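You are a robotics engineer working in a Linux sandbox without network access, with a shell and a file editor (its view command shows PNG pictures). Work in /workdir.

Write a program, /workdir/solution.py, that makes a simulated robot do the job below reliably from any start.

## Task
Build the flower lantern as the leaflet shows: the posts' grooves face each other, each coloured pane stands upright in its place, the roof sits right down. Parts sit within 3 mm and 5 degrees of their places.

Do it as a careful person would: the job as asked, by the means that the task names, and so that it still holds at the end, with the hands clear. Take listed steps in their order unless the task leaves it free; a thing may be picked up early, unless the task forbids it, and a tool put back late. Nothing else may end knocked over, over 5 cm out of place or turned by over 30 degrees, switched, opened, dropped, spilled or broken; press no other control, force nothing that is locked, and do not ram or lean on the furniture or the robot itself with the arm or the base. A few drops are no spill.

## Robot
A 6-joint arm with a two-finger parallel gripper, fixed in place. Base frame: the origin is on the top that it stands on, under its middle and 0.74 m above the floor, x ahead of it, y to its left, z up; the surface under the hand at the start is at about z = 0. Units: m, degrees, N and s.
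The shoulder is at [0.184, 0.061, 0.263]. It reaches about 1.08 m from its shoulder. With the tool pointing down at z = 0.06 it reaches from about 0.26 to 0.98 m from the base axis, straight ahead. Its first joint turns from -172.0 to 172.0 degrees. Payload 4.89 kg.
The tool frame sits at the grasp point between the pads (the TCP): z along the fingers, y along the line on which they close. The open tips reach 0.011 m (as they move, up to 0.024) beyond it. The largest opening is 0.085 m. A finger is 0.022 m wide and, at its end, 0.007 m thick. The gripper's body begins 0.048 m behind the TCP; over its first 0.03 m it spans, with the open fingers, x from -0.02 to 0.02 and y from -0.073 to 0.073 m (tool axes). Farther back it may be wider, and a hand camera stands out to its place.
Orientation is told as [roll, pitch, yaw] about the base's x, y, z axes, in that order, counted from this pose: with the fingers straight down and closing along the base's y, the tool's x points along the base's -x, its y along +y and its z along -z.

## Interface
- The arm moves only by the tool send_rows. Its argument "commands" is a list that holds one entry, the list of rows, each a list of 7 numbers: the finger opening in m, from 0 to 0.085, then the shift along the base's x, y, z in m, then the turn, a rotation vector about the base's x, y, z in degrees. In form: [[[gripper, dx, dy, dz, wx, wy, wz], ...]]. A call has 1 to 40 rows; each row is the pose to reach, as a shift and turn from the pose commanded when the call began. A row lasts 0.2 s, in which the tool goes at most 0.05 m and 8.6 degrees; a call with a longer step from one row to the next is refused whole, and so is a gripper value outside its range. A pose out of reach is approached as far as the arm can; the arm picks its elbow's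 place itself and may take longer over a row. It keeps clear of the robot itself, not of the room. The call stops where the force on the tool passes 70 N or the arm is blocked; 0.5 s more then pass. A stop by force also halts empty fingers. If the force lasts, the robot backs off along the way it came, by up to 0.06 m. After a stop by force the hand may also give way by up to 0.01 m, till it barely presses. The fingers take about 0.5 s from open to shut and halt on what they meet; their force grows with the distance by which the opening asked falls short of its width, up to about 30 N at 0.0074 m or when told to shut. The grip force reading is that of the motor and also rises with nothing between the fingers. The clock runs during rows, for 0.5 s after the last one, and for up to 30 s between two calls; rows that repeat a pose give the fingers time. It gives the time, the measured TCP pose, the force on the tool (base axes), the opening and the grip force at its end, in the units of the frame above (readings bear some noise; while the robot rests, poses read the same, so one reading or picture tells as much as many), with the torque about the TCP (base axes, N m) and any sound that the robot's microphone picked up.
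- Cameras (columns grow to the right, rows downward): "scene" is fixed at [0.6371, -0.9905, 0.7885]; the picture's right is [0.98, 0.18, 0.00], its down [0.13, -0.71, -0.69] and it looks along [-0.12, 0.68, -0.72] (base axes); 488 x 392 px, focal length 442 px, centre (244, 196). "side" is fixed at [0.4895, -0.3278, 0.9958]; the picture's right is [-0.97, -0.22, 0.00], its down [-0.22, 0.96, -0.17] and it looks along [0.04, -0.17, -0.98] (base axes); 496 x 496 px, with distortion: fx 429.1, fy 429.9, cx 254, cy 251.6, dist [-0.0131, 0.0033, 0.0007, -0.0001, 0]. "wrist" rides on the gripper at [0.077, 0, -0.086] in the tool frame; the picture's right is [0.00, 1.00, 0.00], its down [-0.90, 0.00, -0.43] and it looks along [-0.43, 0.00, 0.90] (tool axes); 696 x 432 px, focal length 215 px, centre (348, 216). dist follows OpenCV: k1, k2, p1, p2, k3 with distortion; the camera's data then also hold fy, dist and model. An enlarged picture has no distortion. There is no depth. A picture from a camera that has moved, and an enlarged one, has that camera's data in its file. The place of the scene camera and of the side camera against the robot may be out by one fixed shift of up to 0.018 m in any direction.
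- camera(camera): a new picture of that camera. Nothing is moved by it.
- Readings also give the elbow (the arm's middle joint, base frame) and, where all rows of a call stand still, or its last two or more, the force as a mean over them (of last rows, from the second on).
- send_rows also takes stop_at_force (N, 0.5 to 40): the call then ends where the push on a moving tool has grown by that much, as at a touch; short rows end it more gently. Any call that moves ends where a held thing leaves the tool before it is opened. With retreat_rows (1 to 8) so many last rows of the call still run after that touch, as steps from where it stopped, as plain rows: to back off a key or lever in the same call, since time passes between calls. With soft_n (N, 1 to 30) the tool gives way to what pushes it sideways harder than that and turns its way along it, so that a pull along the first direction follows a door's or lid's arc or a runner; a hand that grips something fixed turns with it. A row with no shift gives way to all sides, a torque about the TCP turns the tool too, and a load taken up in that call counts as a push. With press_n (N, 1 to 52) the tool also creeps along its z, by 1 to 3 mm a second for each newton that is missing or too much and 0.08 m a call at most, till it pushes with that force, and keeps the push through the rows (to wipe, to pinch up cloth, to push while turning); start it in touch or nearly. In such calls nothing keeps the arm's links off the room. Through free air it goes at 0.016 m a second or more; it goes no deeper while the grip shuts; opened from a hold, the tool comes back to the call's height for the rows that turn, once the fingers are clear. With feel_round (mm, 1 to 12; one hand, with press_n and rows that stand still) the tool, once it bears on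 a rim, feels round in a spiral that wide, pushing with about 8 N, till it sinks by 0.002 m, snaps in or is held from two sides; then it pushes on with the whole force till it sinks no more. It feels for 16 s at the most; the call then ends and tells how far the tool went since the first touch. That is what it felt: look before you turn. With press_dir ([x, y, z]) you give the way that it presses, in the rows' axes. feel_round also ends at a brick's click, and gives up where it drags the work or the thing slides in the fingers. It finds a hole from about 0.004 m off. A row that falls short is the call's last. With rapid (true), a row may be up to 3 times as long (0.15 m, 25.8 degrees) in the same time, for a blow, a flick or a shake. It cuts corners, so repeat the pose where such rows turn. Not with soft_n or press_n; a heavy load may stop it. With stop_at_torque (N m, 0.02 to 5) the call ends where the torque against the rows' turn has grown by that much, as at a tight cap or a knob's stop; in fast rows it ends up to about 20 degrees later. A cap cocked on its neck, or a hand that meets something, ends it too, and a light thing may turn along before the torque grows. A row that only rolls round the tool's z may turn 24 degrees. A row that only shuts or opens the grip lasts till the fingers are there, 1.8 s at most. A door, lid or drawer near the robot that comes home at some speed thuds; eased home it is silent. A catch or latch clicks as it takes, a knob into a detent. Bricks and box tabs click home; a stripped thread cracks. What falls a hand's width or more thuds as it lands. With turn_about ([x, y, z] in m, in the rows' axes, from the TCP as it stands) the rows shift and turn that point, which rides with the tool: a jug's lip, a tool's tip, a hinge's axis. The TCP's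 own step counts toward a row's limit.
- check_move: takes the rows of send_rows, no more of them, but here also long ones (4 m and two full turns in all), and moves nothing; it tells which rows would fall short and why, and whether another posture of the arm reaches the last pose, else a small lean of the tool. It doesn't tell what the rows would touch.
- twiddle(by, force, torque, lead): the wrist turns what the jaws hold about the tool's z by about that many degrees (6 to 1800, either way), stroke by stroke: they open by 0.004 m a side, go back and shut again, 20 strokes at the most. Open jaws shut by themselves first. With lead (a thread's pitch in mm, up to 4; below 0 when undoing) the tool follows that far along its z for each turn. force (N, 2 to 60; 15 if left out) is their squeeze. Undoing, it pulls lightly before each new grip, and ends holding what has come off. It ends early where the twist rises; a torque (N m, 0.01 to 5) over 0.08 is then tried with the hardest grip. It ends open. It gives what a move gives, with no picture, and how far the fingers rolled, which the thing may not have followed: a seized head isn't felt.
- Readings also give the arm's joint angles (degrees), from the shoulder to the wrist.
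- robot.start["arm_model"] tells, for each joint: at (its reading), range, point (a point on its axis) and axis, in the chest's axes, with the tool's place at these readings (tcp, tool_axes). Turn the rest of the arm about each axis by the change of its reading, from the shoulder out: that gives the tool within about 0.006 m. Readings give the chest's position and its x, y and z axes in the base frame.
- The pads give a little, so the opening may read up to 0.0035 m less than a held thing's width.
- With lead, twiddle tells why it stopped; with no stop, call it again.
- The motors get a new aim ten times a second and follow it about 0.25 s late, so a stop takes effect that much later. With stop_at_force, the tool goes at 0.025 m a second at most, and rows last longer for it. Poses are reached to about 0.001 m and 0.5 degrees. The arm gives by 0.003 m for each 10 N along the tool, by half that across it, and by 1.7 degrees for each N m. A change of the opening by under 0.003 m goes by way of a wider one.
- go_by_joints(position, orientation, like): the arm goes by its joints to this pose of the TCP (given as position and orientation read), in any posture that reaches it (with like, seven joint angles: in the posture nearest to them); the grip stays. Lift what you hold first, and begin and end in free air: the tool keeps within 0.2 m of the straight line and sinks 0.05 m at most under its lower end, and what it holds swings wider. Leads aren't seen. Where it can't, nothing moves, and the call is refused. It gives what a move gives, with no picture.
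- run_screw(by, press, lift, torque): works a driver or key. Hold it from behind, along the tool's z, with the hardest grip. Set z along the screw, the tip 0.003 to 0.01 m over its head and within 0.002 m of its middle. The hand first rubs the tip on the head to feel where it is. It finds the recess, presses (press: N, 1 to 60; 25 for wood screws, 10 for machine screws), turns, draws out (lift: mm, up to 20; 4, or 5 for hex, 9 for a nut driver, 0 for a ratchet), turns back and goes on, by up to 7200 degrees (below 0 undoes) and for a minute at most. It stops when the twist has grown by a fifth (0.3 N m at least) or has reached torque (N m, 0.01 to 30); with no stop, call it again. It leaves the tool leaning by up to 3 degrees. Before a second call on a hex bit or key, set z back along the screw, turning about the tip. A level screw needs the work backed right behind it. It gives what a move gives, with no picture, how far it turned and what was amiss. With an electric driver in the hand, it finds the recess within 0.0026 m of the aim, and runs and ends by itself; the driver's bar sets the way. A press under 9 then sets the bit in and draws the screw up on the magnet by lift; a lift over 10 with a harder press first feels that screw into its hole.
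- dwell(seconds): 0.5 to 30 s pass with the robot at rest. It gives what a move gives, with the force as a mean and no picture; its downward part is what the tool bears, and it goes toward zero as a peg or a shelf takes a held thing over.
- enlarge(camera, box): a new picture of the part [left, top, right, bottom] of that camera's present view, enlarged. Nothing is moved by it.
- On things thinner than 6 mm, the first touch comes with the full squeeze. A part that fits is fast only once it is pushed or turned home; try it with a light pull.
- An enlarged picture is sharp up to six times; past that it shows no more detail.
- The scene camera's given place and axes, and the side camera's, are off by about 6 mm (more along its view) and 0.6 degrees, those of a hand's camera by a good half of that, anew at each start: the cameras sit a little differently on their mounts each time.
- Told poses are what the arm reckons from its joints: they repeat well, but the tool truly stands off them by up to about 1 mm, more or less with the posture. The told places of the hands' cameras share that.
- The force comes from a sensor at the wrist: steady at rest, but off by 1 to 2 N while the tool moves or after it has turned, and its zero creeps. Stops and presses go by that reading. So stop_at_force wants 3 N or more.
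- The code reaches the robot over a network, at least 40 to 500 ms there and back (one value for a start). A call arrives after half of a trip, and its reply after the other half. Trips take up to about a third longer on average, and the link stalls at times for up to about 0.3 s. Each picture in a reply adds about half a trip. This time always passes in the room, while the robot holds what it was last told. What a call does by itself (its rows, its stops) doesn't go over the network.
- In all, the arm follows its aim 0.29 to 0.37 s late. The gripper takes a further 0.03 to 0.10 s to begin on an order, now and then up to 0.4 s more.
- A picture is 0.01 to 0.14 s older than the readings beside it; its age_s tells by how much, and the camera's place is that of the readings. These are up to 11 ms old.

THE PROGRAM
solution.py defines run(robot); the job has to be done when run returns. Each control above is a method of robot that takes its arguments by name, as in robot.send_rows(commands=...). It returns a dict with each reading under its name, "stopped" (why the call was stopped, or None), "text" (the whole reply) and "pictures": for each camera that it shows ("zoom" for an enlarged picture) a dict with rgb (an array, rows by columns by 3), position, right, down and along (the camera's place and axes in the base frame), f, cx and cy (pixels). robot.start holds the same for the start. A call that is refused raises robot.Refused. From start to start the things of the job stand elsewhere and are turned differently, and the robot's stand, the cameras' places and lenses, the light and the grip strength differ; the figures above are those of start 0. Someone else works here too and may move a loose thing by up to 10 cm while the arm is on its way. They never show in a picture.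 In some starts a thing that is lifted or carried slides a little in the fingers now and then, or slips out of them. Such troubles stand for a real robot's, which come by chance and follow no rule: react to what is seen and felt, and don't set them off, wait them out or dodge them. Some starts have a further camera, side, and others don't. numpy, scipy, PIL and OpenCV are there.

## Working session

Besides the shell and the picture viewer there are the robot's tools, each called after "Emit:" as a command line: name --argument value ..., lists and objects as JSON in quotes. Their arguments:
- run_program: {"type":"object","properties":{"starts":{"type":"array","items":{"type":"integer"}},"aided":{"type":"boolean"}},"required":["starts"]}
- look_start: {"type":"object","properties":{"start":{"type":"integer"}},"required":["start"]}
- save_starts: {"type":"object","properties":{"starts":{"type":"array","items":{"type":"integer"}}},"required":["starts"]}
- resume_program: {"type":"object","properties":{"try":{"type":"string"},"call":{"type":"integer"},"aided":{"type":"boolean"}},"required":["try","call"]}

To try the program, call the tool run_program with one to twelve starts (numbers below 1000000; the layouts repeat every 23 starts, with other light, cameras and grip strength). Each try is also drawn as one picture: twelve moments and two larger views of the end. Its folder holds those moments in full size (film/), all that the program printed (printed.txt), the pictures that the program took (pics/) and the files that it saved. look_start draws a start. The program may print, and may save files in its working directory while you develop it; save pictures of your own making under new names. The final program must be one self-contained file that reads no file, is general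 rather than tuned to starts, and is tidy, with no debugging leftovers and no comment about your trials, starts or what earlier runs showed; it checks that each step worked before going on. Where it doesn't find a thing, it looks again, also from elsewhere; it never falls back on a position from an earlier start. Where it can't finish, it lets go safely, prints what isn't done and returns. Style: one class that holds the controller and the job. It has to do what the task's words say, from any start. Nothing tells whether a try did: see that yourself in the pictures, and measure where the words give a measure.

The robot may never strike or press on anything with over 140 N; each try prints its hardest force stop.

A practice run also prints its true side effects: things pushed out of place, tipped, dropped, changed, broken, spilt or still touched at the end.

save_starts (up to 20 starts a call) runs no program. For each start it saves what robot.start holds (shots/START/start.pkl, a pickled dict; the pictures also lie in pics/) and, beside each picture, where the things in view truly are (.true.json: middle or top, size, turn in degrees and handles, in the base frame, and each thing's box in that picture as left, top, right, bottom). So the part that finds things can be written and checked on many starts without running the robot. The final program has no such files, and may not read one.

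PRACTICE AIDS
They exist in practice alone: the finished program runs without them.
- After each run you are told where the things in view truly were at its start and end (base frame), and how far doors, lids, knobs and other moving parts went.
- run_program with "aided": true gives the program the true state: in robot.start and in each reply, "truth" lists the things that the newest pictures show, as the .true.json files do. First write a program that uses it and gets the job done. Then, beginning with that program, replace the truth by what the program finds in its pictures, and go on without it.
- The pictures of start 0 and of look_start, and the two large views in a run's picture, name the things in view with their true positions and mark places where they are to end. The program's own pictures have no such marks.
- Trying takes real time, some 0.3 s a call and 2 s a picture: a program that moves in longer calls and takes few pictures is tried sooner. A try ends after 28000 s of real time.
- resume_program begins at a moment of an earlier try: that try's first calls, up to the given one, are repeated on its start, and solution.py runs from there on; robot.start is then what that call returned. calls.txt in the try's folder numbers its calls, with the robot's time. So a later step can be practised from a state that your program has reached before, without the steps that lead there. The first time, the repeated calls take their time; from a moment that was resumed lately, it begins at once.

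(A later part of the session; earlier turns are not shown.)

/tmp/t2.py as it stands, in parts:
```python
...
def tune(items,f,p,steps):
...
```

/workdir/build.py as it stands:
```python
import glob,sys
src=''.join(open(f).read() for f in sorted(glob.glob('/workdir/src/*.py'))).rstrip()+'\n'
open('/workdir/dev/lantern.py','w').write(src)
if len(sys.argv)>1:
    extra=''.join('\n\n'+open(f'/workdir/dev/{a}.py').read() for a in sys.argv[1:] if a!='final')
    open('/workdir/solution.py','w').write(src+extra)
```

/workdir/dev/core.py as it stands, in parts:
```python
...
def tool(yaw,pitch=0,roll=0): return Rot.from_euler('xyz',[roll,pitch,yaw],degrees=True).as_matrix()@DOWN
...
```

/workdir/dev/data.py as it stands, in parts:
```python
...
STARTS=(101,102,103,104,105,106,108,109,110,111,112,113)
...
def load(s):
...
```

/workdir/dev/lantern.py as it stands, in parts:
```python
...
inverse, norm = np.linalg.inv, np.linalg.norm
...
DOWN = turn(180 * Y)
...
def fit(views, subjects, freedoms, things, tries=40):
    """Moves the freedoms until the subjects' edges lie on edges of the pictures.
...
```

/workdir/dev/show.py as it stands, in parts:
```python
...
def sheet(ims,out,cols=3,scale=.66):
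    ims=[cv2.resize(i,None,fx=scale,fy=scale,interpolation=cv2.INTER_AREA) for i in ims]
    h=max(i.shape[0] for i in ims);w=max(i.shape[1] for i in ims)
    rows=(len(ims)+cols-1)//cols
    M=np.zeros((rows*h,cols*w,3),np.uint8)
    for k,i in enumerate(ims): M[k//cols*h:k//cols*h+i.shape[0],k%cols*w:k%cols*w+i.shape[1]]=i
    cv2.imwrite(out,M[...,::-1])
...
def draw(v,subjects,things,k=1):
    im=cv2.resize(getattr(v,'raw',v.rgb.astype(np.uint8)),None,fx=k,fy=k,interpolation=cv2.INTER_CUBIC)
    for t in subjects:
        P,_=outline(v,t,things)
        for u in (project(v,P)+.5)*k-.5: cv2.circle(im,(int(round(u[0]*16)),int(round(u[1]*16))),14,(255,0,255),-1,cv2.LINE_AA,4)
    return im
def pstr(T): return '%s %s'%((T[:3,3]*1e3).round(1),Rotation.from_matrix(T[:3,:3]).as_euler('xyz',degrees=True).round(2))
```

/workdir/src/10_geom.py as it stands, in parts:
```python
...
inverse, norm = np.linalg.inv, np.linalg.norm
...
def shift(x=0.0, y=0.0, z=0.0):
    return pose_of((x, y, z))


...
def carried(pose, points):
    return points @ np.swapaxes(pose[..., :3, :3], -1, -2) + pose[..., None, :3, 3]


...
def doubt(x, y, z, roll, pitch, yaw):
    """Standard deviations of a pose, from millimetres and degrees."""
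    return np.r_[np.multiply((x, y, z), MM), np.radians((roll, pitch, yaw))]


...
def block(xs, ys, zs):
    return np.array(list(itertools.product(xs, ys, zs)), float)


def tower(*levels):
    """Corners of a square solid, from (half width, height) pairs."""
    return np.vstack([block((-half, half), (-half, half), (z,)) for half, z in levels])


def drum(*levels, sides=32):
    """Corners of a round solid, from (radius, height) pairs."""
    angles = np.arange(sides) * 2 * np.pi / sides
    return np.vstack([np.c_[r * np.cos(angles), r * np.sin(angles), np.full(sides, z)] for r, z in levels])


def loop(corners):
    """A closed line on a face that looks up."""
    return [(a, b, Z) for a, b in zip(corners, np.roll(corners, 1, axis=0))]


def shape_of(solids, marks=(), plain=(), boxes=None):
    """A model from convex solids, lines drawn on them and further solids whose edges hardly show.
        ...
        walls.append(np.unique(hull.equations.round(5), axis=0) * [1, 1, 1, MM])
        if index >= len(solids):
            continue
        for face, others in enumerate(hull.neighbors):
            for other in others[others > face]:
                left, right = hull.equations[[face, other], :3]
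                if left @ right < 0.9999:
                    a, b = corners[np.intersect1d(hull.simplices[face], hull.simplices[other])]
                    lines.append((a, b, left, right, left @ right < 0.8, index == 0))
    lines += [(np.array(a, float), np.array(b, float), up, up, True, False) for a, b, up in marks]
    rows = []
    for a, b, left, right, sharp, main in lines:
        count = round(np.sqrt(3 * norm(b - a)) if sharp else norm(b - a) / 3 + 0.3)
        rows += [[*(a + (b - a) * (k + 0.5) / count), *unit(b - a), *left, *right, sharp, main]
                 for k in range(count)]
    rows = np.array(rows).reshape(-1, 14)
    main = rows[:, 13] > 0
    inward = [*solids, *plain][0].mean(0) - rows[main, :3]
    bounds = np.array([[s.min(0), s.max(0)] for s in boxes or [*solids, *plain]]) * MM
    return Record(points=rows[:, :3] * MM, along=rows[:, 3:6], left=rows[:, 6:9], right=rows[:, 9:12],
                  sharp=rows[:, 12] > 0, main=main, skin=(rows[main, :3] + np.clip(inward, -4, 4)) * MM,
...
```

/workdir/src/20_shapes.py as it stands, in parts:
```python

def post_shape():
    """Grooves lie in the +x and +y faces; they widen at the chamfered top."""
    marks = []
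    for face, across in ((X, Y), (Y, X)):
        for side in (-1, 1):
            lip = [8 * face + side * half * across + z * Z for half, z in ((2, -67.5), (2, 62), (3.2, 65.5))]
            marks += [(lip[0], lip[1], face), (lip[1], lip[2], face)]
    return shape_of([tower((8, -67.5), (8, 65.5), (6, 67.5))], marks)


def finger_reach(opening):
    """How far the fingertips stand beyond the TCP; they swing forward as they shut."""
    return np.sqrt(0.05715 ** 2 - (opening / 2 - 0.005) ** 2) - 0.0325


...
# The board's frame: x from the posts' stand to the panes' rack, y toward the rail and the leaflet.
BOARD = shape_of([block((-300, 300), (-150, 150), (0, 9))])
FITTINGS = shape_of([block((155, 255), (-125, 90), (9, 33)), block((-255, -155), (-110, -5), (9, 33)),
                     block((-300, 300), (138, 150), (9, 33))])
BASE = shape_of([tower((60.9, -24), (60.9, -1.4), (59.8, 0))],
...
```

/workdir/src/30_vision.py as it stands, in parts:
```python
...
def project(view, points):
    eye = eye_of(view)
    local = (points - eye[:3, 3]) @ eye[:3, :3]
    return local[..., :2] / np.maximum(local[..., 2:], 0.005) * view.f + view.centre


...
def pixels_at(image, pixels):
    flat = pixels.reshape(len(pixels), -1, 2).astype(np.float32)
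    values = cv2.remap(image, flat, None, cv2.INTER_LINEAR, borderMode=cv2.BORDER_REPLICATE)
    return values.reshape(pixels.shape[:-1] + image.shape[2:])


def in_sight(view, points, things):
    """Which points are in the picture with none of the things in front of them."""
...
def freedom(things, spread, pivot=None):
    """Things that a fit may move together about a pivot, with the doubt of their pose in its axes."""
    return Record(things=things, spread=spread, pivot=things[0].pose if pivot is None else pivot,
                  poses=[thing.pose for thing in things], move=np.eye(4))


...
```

View /tmp/a.png

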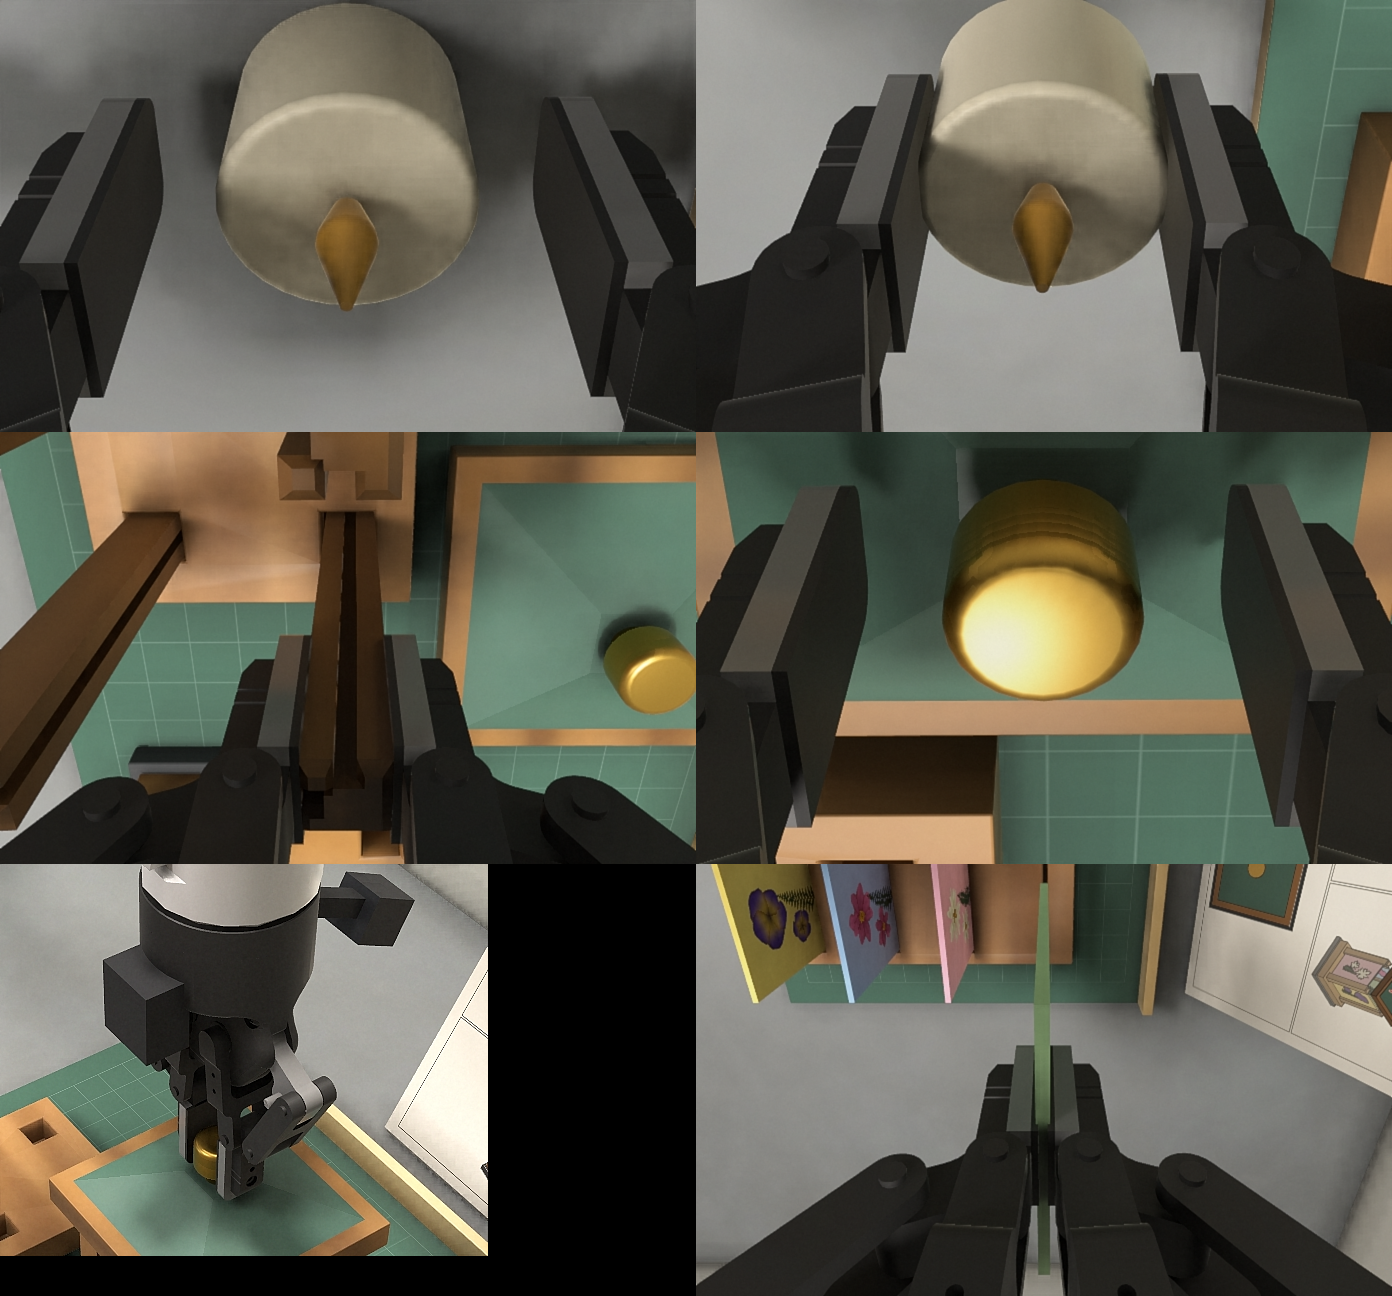

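```bash
cd /workdir && python - <<'E'
s=open('src/20_shapes.py').read()
s=s.replace("block((-300, 300), (-150, 150), (0, 9))","block((-299, 299), (-149, 149), (0, 9))")
s=s.replace("""block((155, 255), (-125, 90), (9, 33)), block((-255, -155), (-110, -5), (9, 33)),
                     block((-300, 300), (138, 150), (9, 33))""","""block((155, 255), (-120, 85), (9, 31.5)), block((-259, -151), (-111.5, -3.5), (9, 31.5)),
                     block((-299, 299), (140, 148), (9, 32))""")
open('src/20_shapes.py','w').write(s)
E
python build.py; cp /tmp/t2.py dev/tune.py; cat > /tmp/t3.py <<'E'
import sys,time;sys.path.insert(0,'dev')
from tune import *
Ws=[load(s) for s in (101,102,104,109,111,113)]
def candle(p):
    r,h,a,b=p
    return shape_of([drum((r-a,-15),(r-.3*a,-15+.3*a),(r,-15+a),(r,h-b),(r-.3*b,h-.3*b),(r-b,h))])
p=[19,15,1.5,2]
for it in range(2):
    items=[]
    for w in Ws:
        V=w.views('candle');w.candle.shape=candle(p)
        r=fit(V,[w.candle],[freedom([w.candle],doubt(2,2,.01,.01,.01,.01))],w.things)
        items+=[(v,w.candle,w.things) for v in V]
        V=w.views('candleheld')
        if V[0].screens and [e for e in w.L if e[0]=='candleheld'][0][3]>.03:
            c=Record(shape=candle(p),pose=V[0].tool@shift(0,0,.018)@DOWN)
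            r2=fit(V,[c],[freedom([c],doubt(1,1,4,.01,.01,.01))],[c])
            items.append((V[0],c,[c]));print(r,r2,pstr(inverse(V[0].tool)@c.pose))
    p=tune(items,candle,p,[(.3,3),(.1,3)])
ims=[draw(items[i][0],[items[i][1]],items[i][2]) for i in (1,2)]
def roof(p):
    a,z,b,r,k0,k1,c=p
    return shape_of([tower((a,-14),(a,z)),drum((r,k0),(r,k1-c),(r-.3*c,k1-.3*c),(r-c,k1))],loop(tower((b,z))[[0,1,3,2]]),[tower((b,z),(12,k0))])
p=[61,0,53,12.5,26,44,3]
for it in range(3):
    items=[]
    for w in Ws:
        V=w.views('roofabove');w.roof.shape=roof(p);th=[w.board,w.fits,w.roof]
        V2=w.views('posts','overview')
        r=fit(V,[w.roof],[freedom([w.roof],doubt(2,2,.01,.01,.01,1))],th)
        items+=[(v,w.roof,th) for v in V]+[(v,w.roof,w.things) for v in V2]
        V=w.views('roofheld')
        if [e for e in w.L if e[0]=='roofheld'][0][3]>.02:
            c=Record(shape=roof(p),pose=V[0].tool@shift(0,0,.046)@DOWN)
            r2=fit(V,[c],[freedom([c],doubt(1,1,1,.01,.01,1))],[c])
            items.append((V[0],c,[c]))
            if it==2: print(r,r2,pstr(inverse(V[0].tool)@c.pose))
    p=tune(items,roof,p,[(.6,4),(.15,3)])
ims+=[draw(items[i][0],[items[i][1]],items[i][2]) for i in (0,3)]
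sheet(ims,'/tmp/a.png',2,1)
E
time python /tmp/t3.py
```

```text
[0.6804] [0.5916] [ 0.7  0.9 20.1] [-180.    0. -180.]
[0.6058] [0.5453] [-0.2  0.2 19.7] [180.   0. 180.]
[0.6057] [0.5279] [ 0.1 -0.3 20.6] [-180.    0. -180.]
[0.6189] [0.6] [-0.2 -0.  25.4] [-180.    0. -180.]
[0.6072] [0.6259] [-0.1  0.5 19.6] [ 180.    0. -180.]
[19.  15.   1.8  1.7] 7.444
[19.  14.8  1.9  1.5] 7.592
[0.7858] [0.6406] [ 1.  1. 20.] [-180.    0.  180.]
[0.6955] [0.6218] [ 0.2  0.2 19.6] [180.   0. 180.]
[0.6344] [0.5907] [ 0.3 -0.2 20.6] [-180.    0. -180.]
[0.7218] [0.69] [-0.1  0.  25.4] [-180.    0. -180.]
[0.6623] [0.6003] [ 0.5  0.5 19.3] [ 180.    0. -180.]
[19.  14.8  2.5  1.5] 7.685
[19.  14.7  2.4  1.3] 7.764
[61.  -0.6 52.4 12.5 26.  41.6  3. ] 6.327
[61.15 -0.3  52.25 12.5  26.   41.9   3.3 ] 6.378
[61.15 -0.9  52.25 12.5  26.6  41.9   3.3 ] 6.778
[61.15 -0.75 52.25 12.5  26.45 42.05  3.3 ] 6.79
[0.7229] [0.7269] [ 0.1  1.  45.8] [-180.     -0.   -179.46]
[0.693] [0.472] [-0.1  0.8 46.6] [-180.      0.   -177.15]
[0.7481] [0.6533] [-1.6  0.4 46.1] [-180.   -0. -180.]
[0.7241] [0.6856] [-0.7 -0.3 46.1] [ 180.     -0.   -179.84]
[0.7385] [0.717] [-0.5 -0.2 46.2] [180.    -0.   179.72]
[61.15 -0.75 52.25 12.5  26.45 42.05  3.3 ] 6.796
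[61.   -0.6  52.1  12.5  26.6  42.05  3.15] 6.814
real	0m22.913s
user	0m24.304s
sys	0m0.248s
```

View /tmp/a.png

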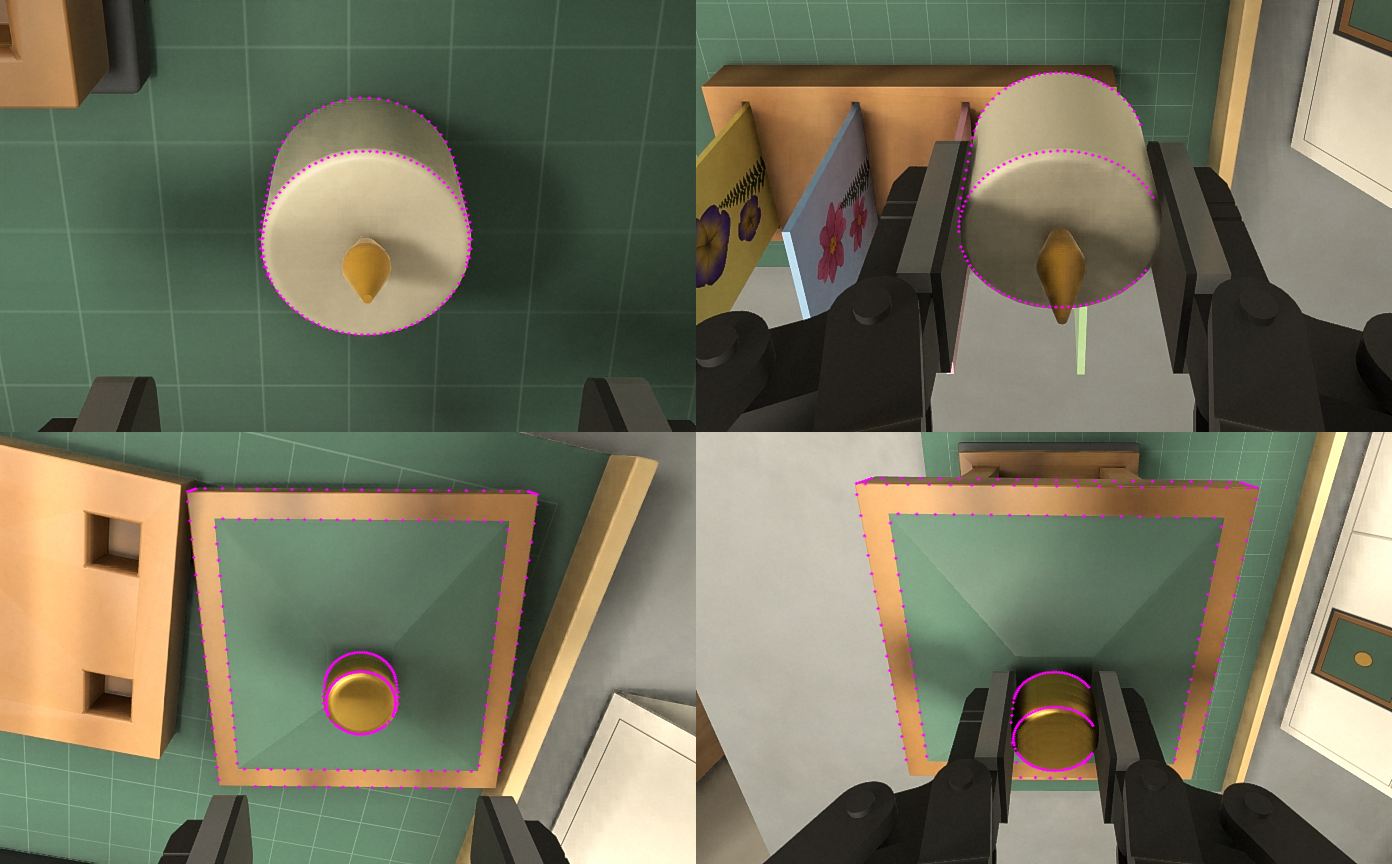

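```bash
cd /workdir && python - <<'E'
s=open('src/10_geom.py').read()
s=s.replace("left @ right < 0.8, index == 0","len(corners) < 24, index == 0")
open('src/10_geom.py','w').write(s)
s=open('/tmp/t3.py').read()
s=s.replace("r,h,a,b=p","r,h,a,b,f0,f1,z1,f2,z2=p").replace("(r-b,h))])","(r-b,h)),drum((f0,h),(f1,z1),(f2,z2),sides=12)])").replace("p=[19,15,1.5,2]","p=[19,15,1.5,2,2,3.7,22,.8,32]")
s=s.replace("sheet(ims,","""
def post(p):
    a,c,g,z0,fl=p
    marks=[]
    for face, across in ((X, Y), (Y, X)):
        for side in (-1, 1):
            lip = [a * face + side * half * across + z * Z for half, z in ((g, -67.5), (g, z0), (fl, 67.5-c))]
            marks += [(lip[0], lip[1], face), (lip[1], lip[2], face)]
    return shape_of([tower((a, -67.5), (a, 67.5-c), (a-c, 67.5))], marks)
p=[8,2,2,62,3.2];items=[]
for w in Ws:
    V=w.views('posts')
    for t in w.posts:
        r=fit(V,[t],[freedom([t],doubt(1,1,.3,.5,.5,2))],w.things);items.append((V[0],t,w.things))
        print(r,pstr(inverse(w.board.pose)@t.pose))
p=tune(items,post,p,[(.3,4),(.1,3)])
ims=ims[:1]+[draw(items[0][0],Ws[0].posts,Ws[0].things,2)[400:832,300:996]]
sheet(ims,""")
open('/tmp/t3.py','w').write(s)
E
python build.py; time python /tmp/t3.py
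```

```text
[0.7995] [0.7079] [ 0.7  1.  20.1] [-180.    0. -180.]
[0.6999] [0.7035] [-0.5  0.2 20. ] [180.   0. 180.]
[0.6625] [0.6649] [ 0.  -0.2 20.7] [-180.    0.  180.]
[0.7212] [0.7551] [-0.4  0.1 25.5] [-180.    0. -180.]
[0.6787] [0.7562] [-0.1  0.5 19.5] [ 180.    0. -180.]
[19.  14.7  1.5  1.7  1.1  4.3 21.1  0.8 32. ] 7.778
[18.9 14.8  1.3  1.8  0.8  4.3 21.1  0.9 32. ] 8.018
[0.9108] [0.7453] [ 0.8  1.  19.7] [ 180.   -0. -180.]
[0.8383] [0.7894] [-0.3  0.2 19.7] [180.   0. 180.]
[0.7279] [0.7463] [ 0.3 -0.2 20. ] [-180.    0. -180.]
[0.7748] [0.8097] [-0.2  0.1 25.1] [-180.    0. -180.]
[0.7561] [0.8111] [ 0.1  0.5 19.2] [-180.    0. -180.]
[18.9 14.8  1.3  1.8  0.8  4.3 20.2  0.9 32. ] 8.127
[18.9 14.8  1.3  1.8  1.1  4.3 20.3  0.9 32. ] 8.147
[61.   0.  51.8 11.9 27.2 44.   4.2] 6.361
[61.    0.45 51.95 12.2  27.65 44.15  4.2 ] 6.472
[61.    0.45 51.95 12.2  27.05 44.15  4.2 ] 6.868
[60.85  0.45 51.95 12.2  27.35 44.    4.2 ] 6.936
[0.7821] [0.8213] [ 0.5  1.  46.4] [-180.     -0.   -179.46]
[0.7312] [0.526] [ 1.2  0.8 46. ] [-180.     -0.   -175.94]
[0.7963] [0.784] [-1.2  0.4 46.7] [-180.     -0.    179.99]
[0.7725] [0.7907] [-0.3 -0.3 46.7] [ 180.      0.   -179.84]
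[0.7878] [0.8426] [-0.1 -0.2 46.8] [-180.      0.    179.73]
[60.85  0.45 51.95 12.2  27.35 44.    4.2 ] 6.95
[60.7   0.45 51.95 12.35 27.5  43.7   4.05] 6.977
[0.6465] [-235.   -89.5   79.4] [ 0.11  0.32 89.57]
[0.6555] [-175.3  -89.5   79.4] [-0.26 -0.21 -0.18]
[0.5762] [-234.9  -24.9   79.4] [ -0.07   0.06 -89.82]
[0.5397] [-175.3  -24.8   79.4] [ -0.11   0.2  179.26]
[0.669] [-234.6  -89.6   79.4] [ 0.13  0.23 89.47]
[0.6565] [-175.   -89.5   79.4] [-0.14 -0.21  0.09]
[0.5725] [-234.7  -24.9   79.5] [ -0.2    0.21 -89.57]
[0.5162] [-175.2  -24.8   79.4] [ -0.28   0.04 179.29]
[0.6627] [-234.9  -89.6   79.4] [ 0.14  0.2  89.73]
[0.6629] [-175.3  -89.6   79.4] [-0.14 -0.31  0.04]
[0.5962] [-234.8  -25.1   79.4] [ -0.11   0.26 -89.87]
[0.5947] [-175.5  -25.1   79.4] [ -0.29   0.13 179.65]
[0.673] [-234.6  -89.9   79.4] [ 0.1   0.35 89.55]
[0.6046] [-174.8  -89.8   79.4] [-0.16 -0.31 -0.33]
[0.5399] [-235.1  -24.6   79.5] [ -0.51   0.56 -89.75]
[0.4368] [-175.   -25.2   79.4] [ -0.16   0.13 179.56]
[0.6353] [-234.9  -89.8   79.4] [ 0.17  0.19 89.73]
[0.649] [-175.2  -89.7   79.4] [-0.09 -0.31 -0.28]
[0.5654] [-235.2  -24.9   79.4] [ -0.4    0.41 -89.7 ]
[0.5773] [-175.4  -25.1   79.4] [ -0.32   0.14 179.57]
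[0.6609] [-234.7  -89.7   79.4] [-0.01  0.27 89.94]
[0.6399] [-175.1  -89.6   79.4] [-0.15 -0.3  -0.38]
[0.5539] [-234.7  -25.    79.5] [  0.07   0.18 -90.07]
[0.4825] [-175.2  -25.    79.4] [ -0.14   0.26 179.41]
[ 8.   2.   1.7 63.2  2. ] 5.756
[ 8.   2.   1.8 63.1  1.8] 5.793
real	0m27.766s
user	0m29.138s
sys	0m0.272s
```

View /tmp/a.png

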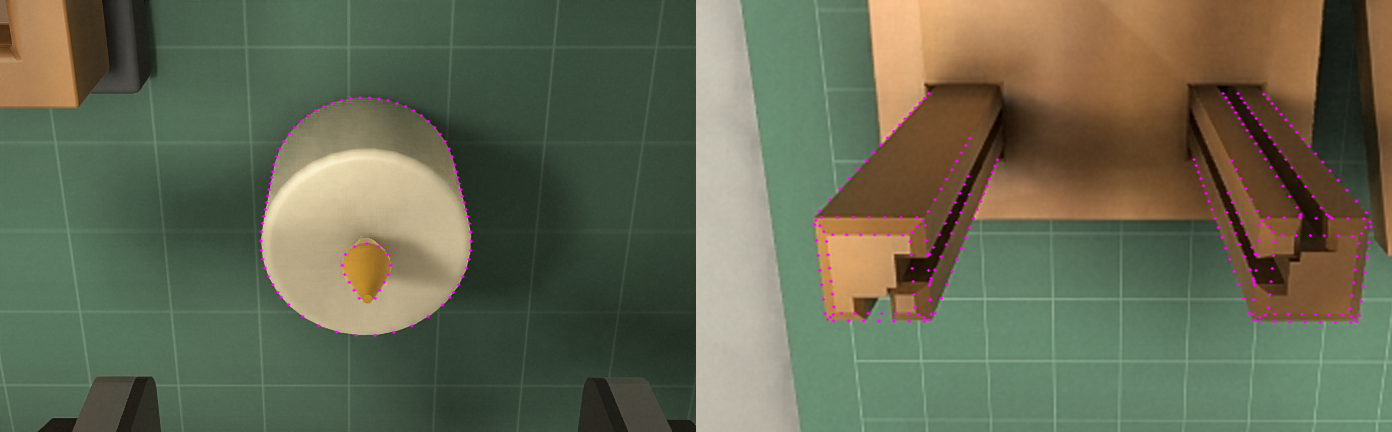

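```bash
cd /workdir && python - <<'E'
s=open('src/20_shapes.py').read()
a=s.index('def post_shape');b=s.index('def finger_reach')
s=s[:a]+'''def post_shape():
    """Grooves lie in the +x and +y faces; the top is chamfered."""
    marks = []
    for face, across in ((X, Y), (Y, X)):
        for lip in (1.8 * across, -1.8 * across):
            marks += [(8 * face + lip - 67.5 * Z, 8 * face + lip + 65.5 * Z, face),
                      (3 * face + lip - 67.5 * Z, 8 * face + lip - 67.5 * Z, -Z)]
        marks += [(3 * face - 1.8 * across + 67.5 * end, 3 * face + 1.8 * across + 67.5 * end, end) for end in (Z, -Z)]
    return shape_of([tower((8, -67.5), (8, 65.5), (6, 67.5))], marks)


'''+s[b:]
a=s.index('BASE =')
s=s[:a]+'''BASE = shape_of([tower((60.9, -24), (60.9, -1.4))], loop(drum((19.9, 5))) + loop(drum((23, 5))),
                [tower((66, -34), (66, -22)), tower((60, -2), (60, 0))])
CANDLE = shape_of([drum((17.6, -15), (18.5, -14.6), (19, -13.7), (19, 13), (18.4, 14.3), (17.1, 14.8)),
                   drum((1.5, 15), (4.3, 20.5), (0.9, 32), sides=12)])
POST = post_shape()
PANE = shape_of([block((-39, 39), (-1.5, 1.5), (-54.5, 54.5))])
ROOF = shape_of([tower((61, -14), (61, 0)), drum((12.4, 27), (12.4, 40), (11.2, 42.8), (8.4, 44))],
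                loop(tower((52, 0))[[0, 1, 3, 2]]), [tower((52, 0), (12, 27))],
                [tower((half, -14), (half, z)) for half, z in ((61, 0), (52, 9), (38, 18), (25, 25), (12.4, 44))])

'''
open('src/20_shapes.py','w').write(s)
s=open('src/10_geom.py').read()
s=s.replace("up, up, True, False) for a, b, up in marks]","up, up, True, False) for a, b, up in marks]")
s=s.replace("count = round(np.sqrt(3 * norm(b - a)) if sharp else norm(b - a) / 3 + 0.3)","length = norm(b - a)\n        count = round(np.sqrt(3 * length) if sharp and main or length > 20 else length / 3 + 0.3)")
open('src/10_geom.py','w').write(s)
E
python build.py; cat > /tmp/t4.py <<'E'
import sys,time;sys.path.insert(0,'dev')
from data import *
from collections import defaultdict
D=defaultdict(list)
def add(n,v,P,things):
    P=P[in_sight(v,P,things)]
    if len(P): D[n].append(pixels_at(v.rgb,project(v,P)[:,None])[:,0]*gain)
for s in STARTS:
    w=load(s)
    v=w.views('overview')[0]
    g=np.array([[x,y,0] for x in np.arange(-.3,.3,.02) for y in np.arange(-.35,-.17,.02)])
    c=np.median(pixels_at(v.rgb,project(v,carried(w.board.pose,g))[:,None])[:,0],0);print(s,c.round(),w.r.round(2),end=';')
    gain=c.mean()/c
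    for v in w.views('overview','posts','panes','candle','base'):
        for n,t in [('base',w.base),('roof',w.roof),*[('post',p) for p in w.posts],*[(p.name,p) for p in w.panes]]:
            add(n,v,carried(t.pose,t.shape.skin),[o for o in w.things if o is not t])
        add('table',v,carried(w.board.pose,g),w.things)
        add('mat',v,carried(w.board.pose,np.array([[x,y,.009] for x in np.arange(-.29,.29,.013) for y in np.arange(-.14,.13,.013)])),w.things)
    for v in w.views('overview','candle'):
        if not w.candle.tilt: add('candle',v,carried(w.candle.pose,CANDLE.skin),[o for o in w.things if o is not w.candle])
print()
for n,l in D.items():
    c=np.vstack(l).astype(np.float32);h=cv2.cvtColor(c[None]/255,cv2.COLOR_RGB2HSV)[0]
    if n=='pink':h[:,0]=(h[:,0]+180)%360-180
    print(n,len(c),*[np.percentile(h[:,i],[2,10,50,90,98]).round(2 if i else 0) for i in range(3)])
E
python /tmp/t4.py
```

```text
101 [166. 162. 149.] [0.94];102 [163. 163. 157.] [0.89];103 [159. 164. 160.] [0.93];104 [148. 151. 150.] [0.95];105 [163. 162. 156.] [0.94];106 [166. 165. 160.] [0.93];108 [181. 184. 181.] [0.92];109 [178. 175. 169.] [0.94];110 [172. 174. 170.] [0.96];111 [169. 167. 166.] [0.95];112 [167. 166. 157.] [0.92];113 [170. 172. 168.] [0.94];
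base 11356 [26. 27. 28. 30. 31.] [0.34 0.38 0.46 0.56 0.62] [0.37 0.46 0.65 0.83 0.91]
roof 5085 [ 27.  28.  31.  48. 143.] [0.2  0.28 0.48 0.57 0.63] [0.18 0.32 0.56 0.74 0.8 ]
post 13120 [26. 27. 28. 30. 31.] [0.35 0.45 0.55 0.67 0.74] [0.15 0.24 0.42 0.7  0.78]
yellow 2410 [39. 42. 47. 53. 56.] [0.32 0.38 0.53 0.6  0.63] [0.38 0.47 0.71 0.9  0.95]
blue 2396 [ 22. 207. 212. 271. 322.] [0.06 0.09 0.2  0.29 0.3 ] [0.32 0.41 0.6  0.89 1.  ]
pink 2432 [-25. -20. -14.  -2.   9.] [0.15 0.19 0.27 0.32 0.39] [0.4  0.54 0.71 0.83 0.89]
green 2454 [47. 66. 89. 94. 96.] [0.21 0.24 0.27 0.33 0.38] [0.23 0.38 0.55 0.69 0.77]
table 4257 [  7.  26. 140. 319. 351.] [0.   0.   0.01 0.01 0.02] [0.5  0.57 0.65 0.73 0.78]
mat 19173 [ 42. 142. 150. 152. 153.] [0.17 0.23 0.26 0.27 0.29] [0.19 0.3  0.43 0.52 0.56]
candle 19851 [36. 38. 42. 57. 83.] [0.02 0.05 0.17 0.2  0.55] [0.48 0.63 0.86 0.98 1.  ]
```

```bash
cd /workdir && python -c "
import pickle,numpy as np,glob,re
np.set_printoptions(precision=4,suppress=True,linewidth=200)
T=pickle.load(open('runs/007_start101/log.pkl','rb'))[0][1]
print(type(T[0]), T[20] if not isinstance(T[0],dict) else T[20]['text'])
S=set()
for f in sorted(glob.glob('runs/007_*/log.pkl')):
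    for r in pickle.load(open(f,'rb'))[0][1]:
        r=r if isinstance(r,dict) else [x for x in r if isinstance(x,dict)][-1]
        if r.get('stopped'): S.add(re.sub(r'[0-9.]+','N',r['stopped']))
print(S)
P=np.array([pickle.load(open(f,'rb'))['position']+pickle.load(open(f,'rb'))['orientation'] for f in glob.glob('shots/*/start.pkl')]);print(P.min(0),P.max(0))
for r in T[24:44]:
    r=r if isinstance(r,dict) else [x for x in r if isinstance(x,dict)][-1]
    print(r['time'],r['position'],r['orientation'],r['gripper_width'],r['joint angles'],bool(r['stopped']))
"
```

```text
<class 'dict'> time: 41.2
position: [0.491, -0.4981, 0.0762]
orientation: [0.0, -0.1, -45.1]
ft_force: [0.6, -0.2, 0.2]
mean force: [0.63, -0.3, 0.49]
ft_torque: [0.03, 0.07, 0.0]
gripper_width: 0.0553
grasp_force: 0.1
joint angles: [-60.9, 38.8, 0.0, 96.0, 134.9, 90.0, -15.8]
elbow: [0.1961, -0.229, 0.594]
joints allow a turn about the tool's z of: [190.0, -160.0]
chest position: [0.0001, -0.0001, 0.2631]
chest axes: [[1.0, 0.0, 0.0], [0.0, 1.0, 0.0], [0.0, 0.0, 1.0]]
{'stopped in row N: the held thing left the tool; the commanded pose is now the measured one', "stopped in row N: the force on the tool changed by as much as was asked; the commanded pose now lies on the row's line, as far along as the tool got"}
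[ 0.0281 -0.6263  0.2565 -0.1    -0.1    -0.1   ] [0.6141 0.0856 0.3644 0.2    0.1    0.1   ]
47.9 [0.3889, -0.3534, 0.1325] [0.0, -0.1, -45.1] 0.0401 [-63.2, 15.0, 0.0, 124.7, 139.9, 90.0, -18.1] False
48.9 [0.389, -0.353, 0.1326] [-0.2, -0.3, -45.1] 0.016 [-63.1, 14.9, 0.0, 124.9, 140.2, 90.1, -18.0] False
51.0 [0.3883, -0.3528, 0.2903] [0.0, -0.1, -45.1] 0.016 [-63.2, 0.4, 0.0, 113.1, 113.5, 90.0, -18.1] False
52.9 [0.5525, -0.4977, 0.2899] [0.0, -0.1, -45.1] 0.016 [-56.3, 29.3, 0.0, 75.7, 105.2, 90.0, -11.3] False
54.5 [0.5521, -0.4984, 0.1901] [0.0, -0.1, -45.1] 0.016 [-56.4, 34.3, 0.0, 83.3, 117.8, 90.0, -11.3] False
57.4 [0.5519, -0.4982, 0.1477] [-0.3, -0.3, -45.1] 0.016 [-56.3, 37.2, 0.0, 85.6, 123.2, 90.3, -11.2] True
58.5 [0.5518, -0.498, 0.1475] [0.1, 0.1, -45.1] 0.0405 [-56.4, 37.3, 0.0, 85.3, 122.5, 89.9, -11.3] False
59.9 [0.552, -0.4978, 0.21] [0.1, 0.1, -45.1] 0.0405 [-56.4, 33.2, 0.0, 82.0, 115.1, 89.9, -11.3] False
62.3 [0.3005, -0.3562, 0.2101] [0.1, -0.2, -45.1] 0.0405 [-74.3, -0.8, 0.0, 127.8, 127.1, 89.8, -29.2] False
63.9 [0.3003, -0.3566, 0.1318] [0.1, 0.0, -45.1] 0.0405 [-74.2, 9.1, 0.0, 132.8, 141.8, 89.9, -29.1] False
65.0 [0.3003, -0.3565, 0.1319] [0.0, 0.0, -45.1] 0.016 [-74.2, 9.1, 0.0, 132.8, 141.9, 90.0, -29.1] False
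67.1 [0.3003, -0.3561, 0.2896] [0.1, 0.1, -45.1] 0.016 [-74.2, -7.1, 0.0, 120.0, 112.8, 89.9, -29.1] False
69.1 [0.4914, -0.5591, 0.2898] [0.1, 0.1, -45.1] 0.016 [-63.3, 30.3, 0.0, 74.2, 104.3, 89.9, -18.2] False
70.8 [0.4912, -0.559, 0.1896] [0.1, 0.1, -45.1] 0.016 [-63.3, 35.1, 0.0, 82.0, 117.0, 89.9, -18.2] False
73.6 [0.4908, -0.5593, 0.1471] [0.0, 0.0, -45.1] 0.016 [-63.3, 38.0, 0.0, 84.2, 122.2, 90.0, -18.3] True
74.6 [0.4908, -0.5593, 0.147] [0.0, 0.0, -45.1] 0.0405 [-63.3, 38.0, 0.0, 84.2, 122.2, 90.0, -18.3] False
76.1 [0.4917, -0.5584, 0.2102] [0.0, 0.0, -45.1] 0.0405 [-63.2, 33.9, 0.0, 80.8, 114.7, 90.0, -18.2] False
78.5 [0.3468, -0.31, 0.2097] [0.0, -0.2, -45.1] 0.0405 [-65.8, -1.8, 0.0, 128.9, 127.3, 90.0, -20.7] False
80.1 [0.3469, -0.3103, 0.1324] [0.0, 0.0, -45.1] 0.0405 [-65.7, 8.1, 0.0, 134.0, 142.1, 90.0, -20.7] False
81.2 [0.3469, -0.3103, 0.1324] [-0.1, 0.0, -45.1] 0.016 [-65.7, 8.1, 0.0, 134.0, 142.2, 90.0, -20.7] False
```

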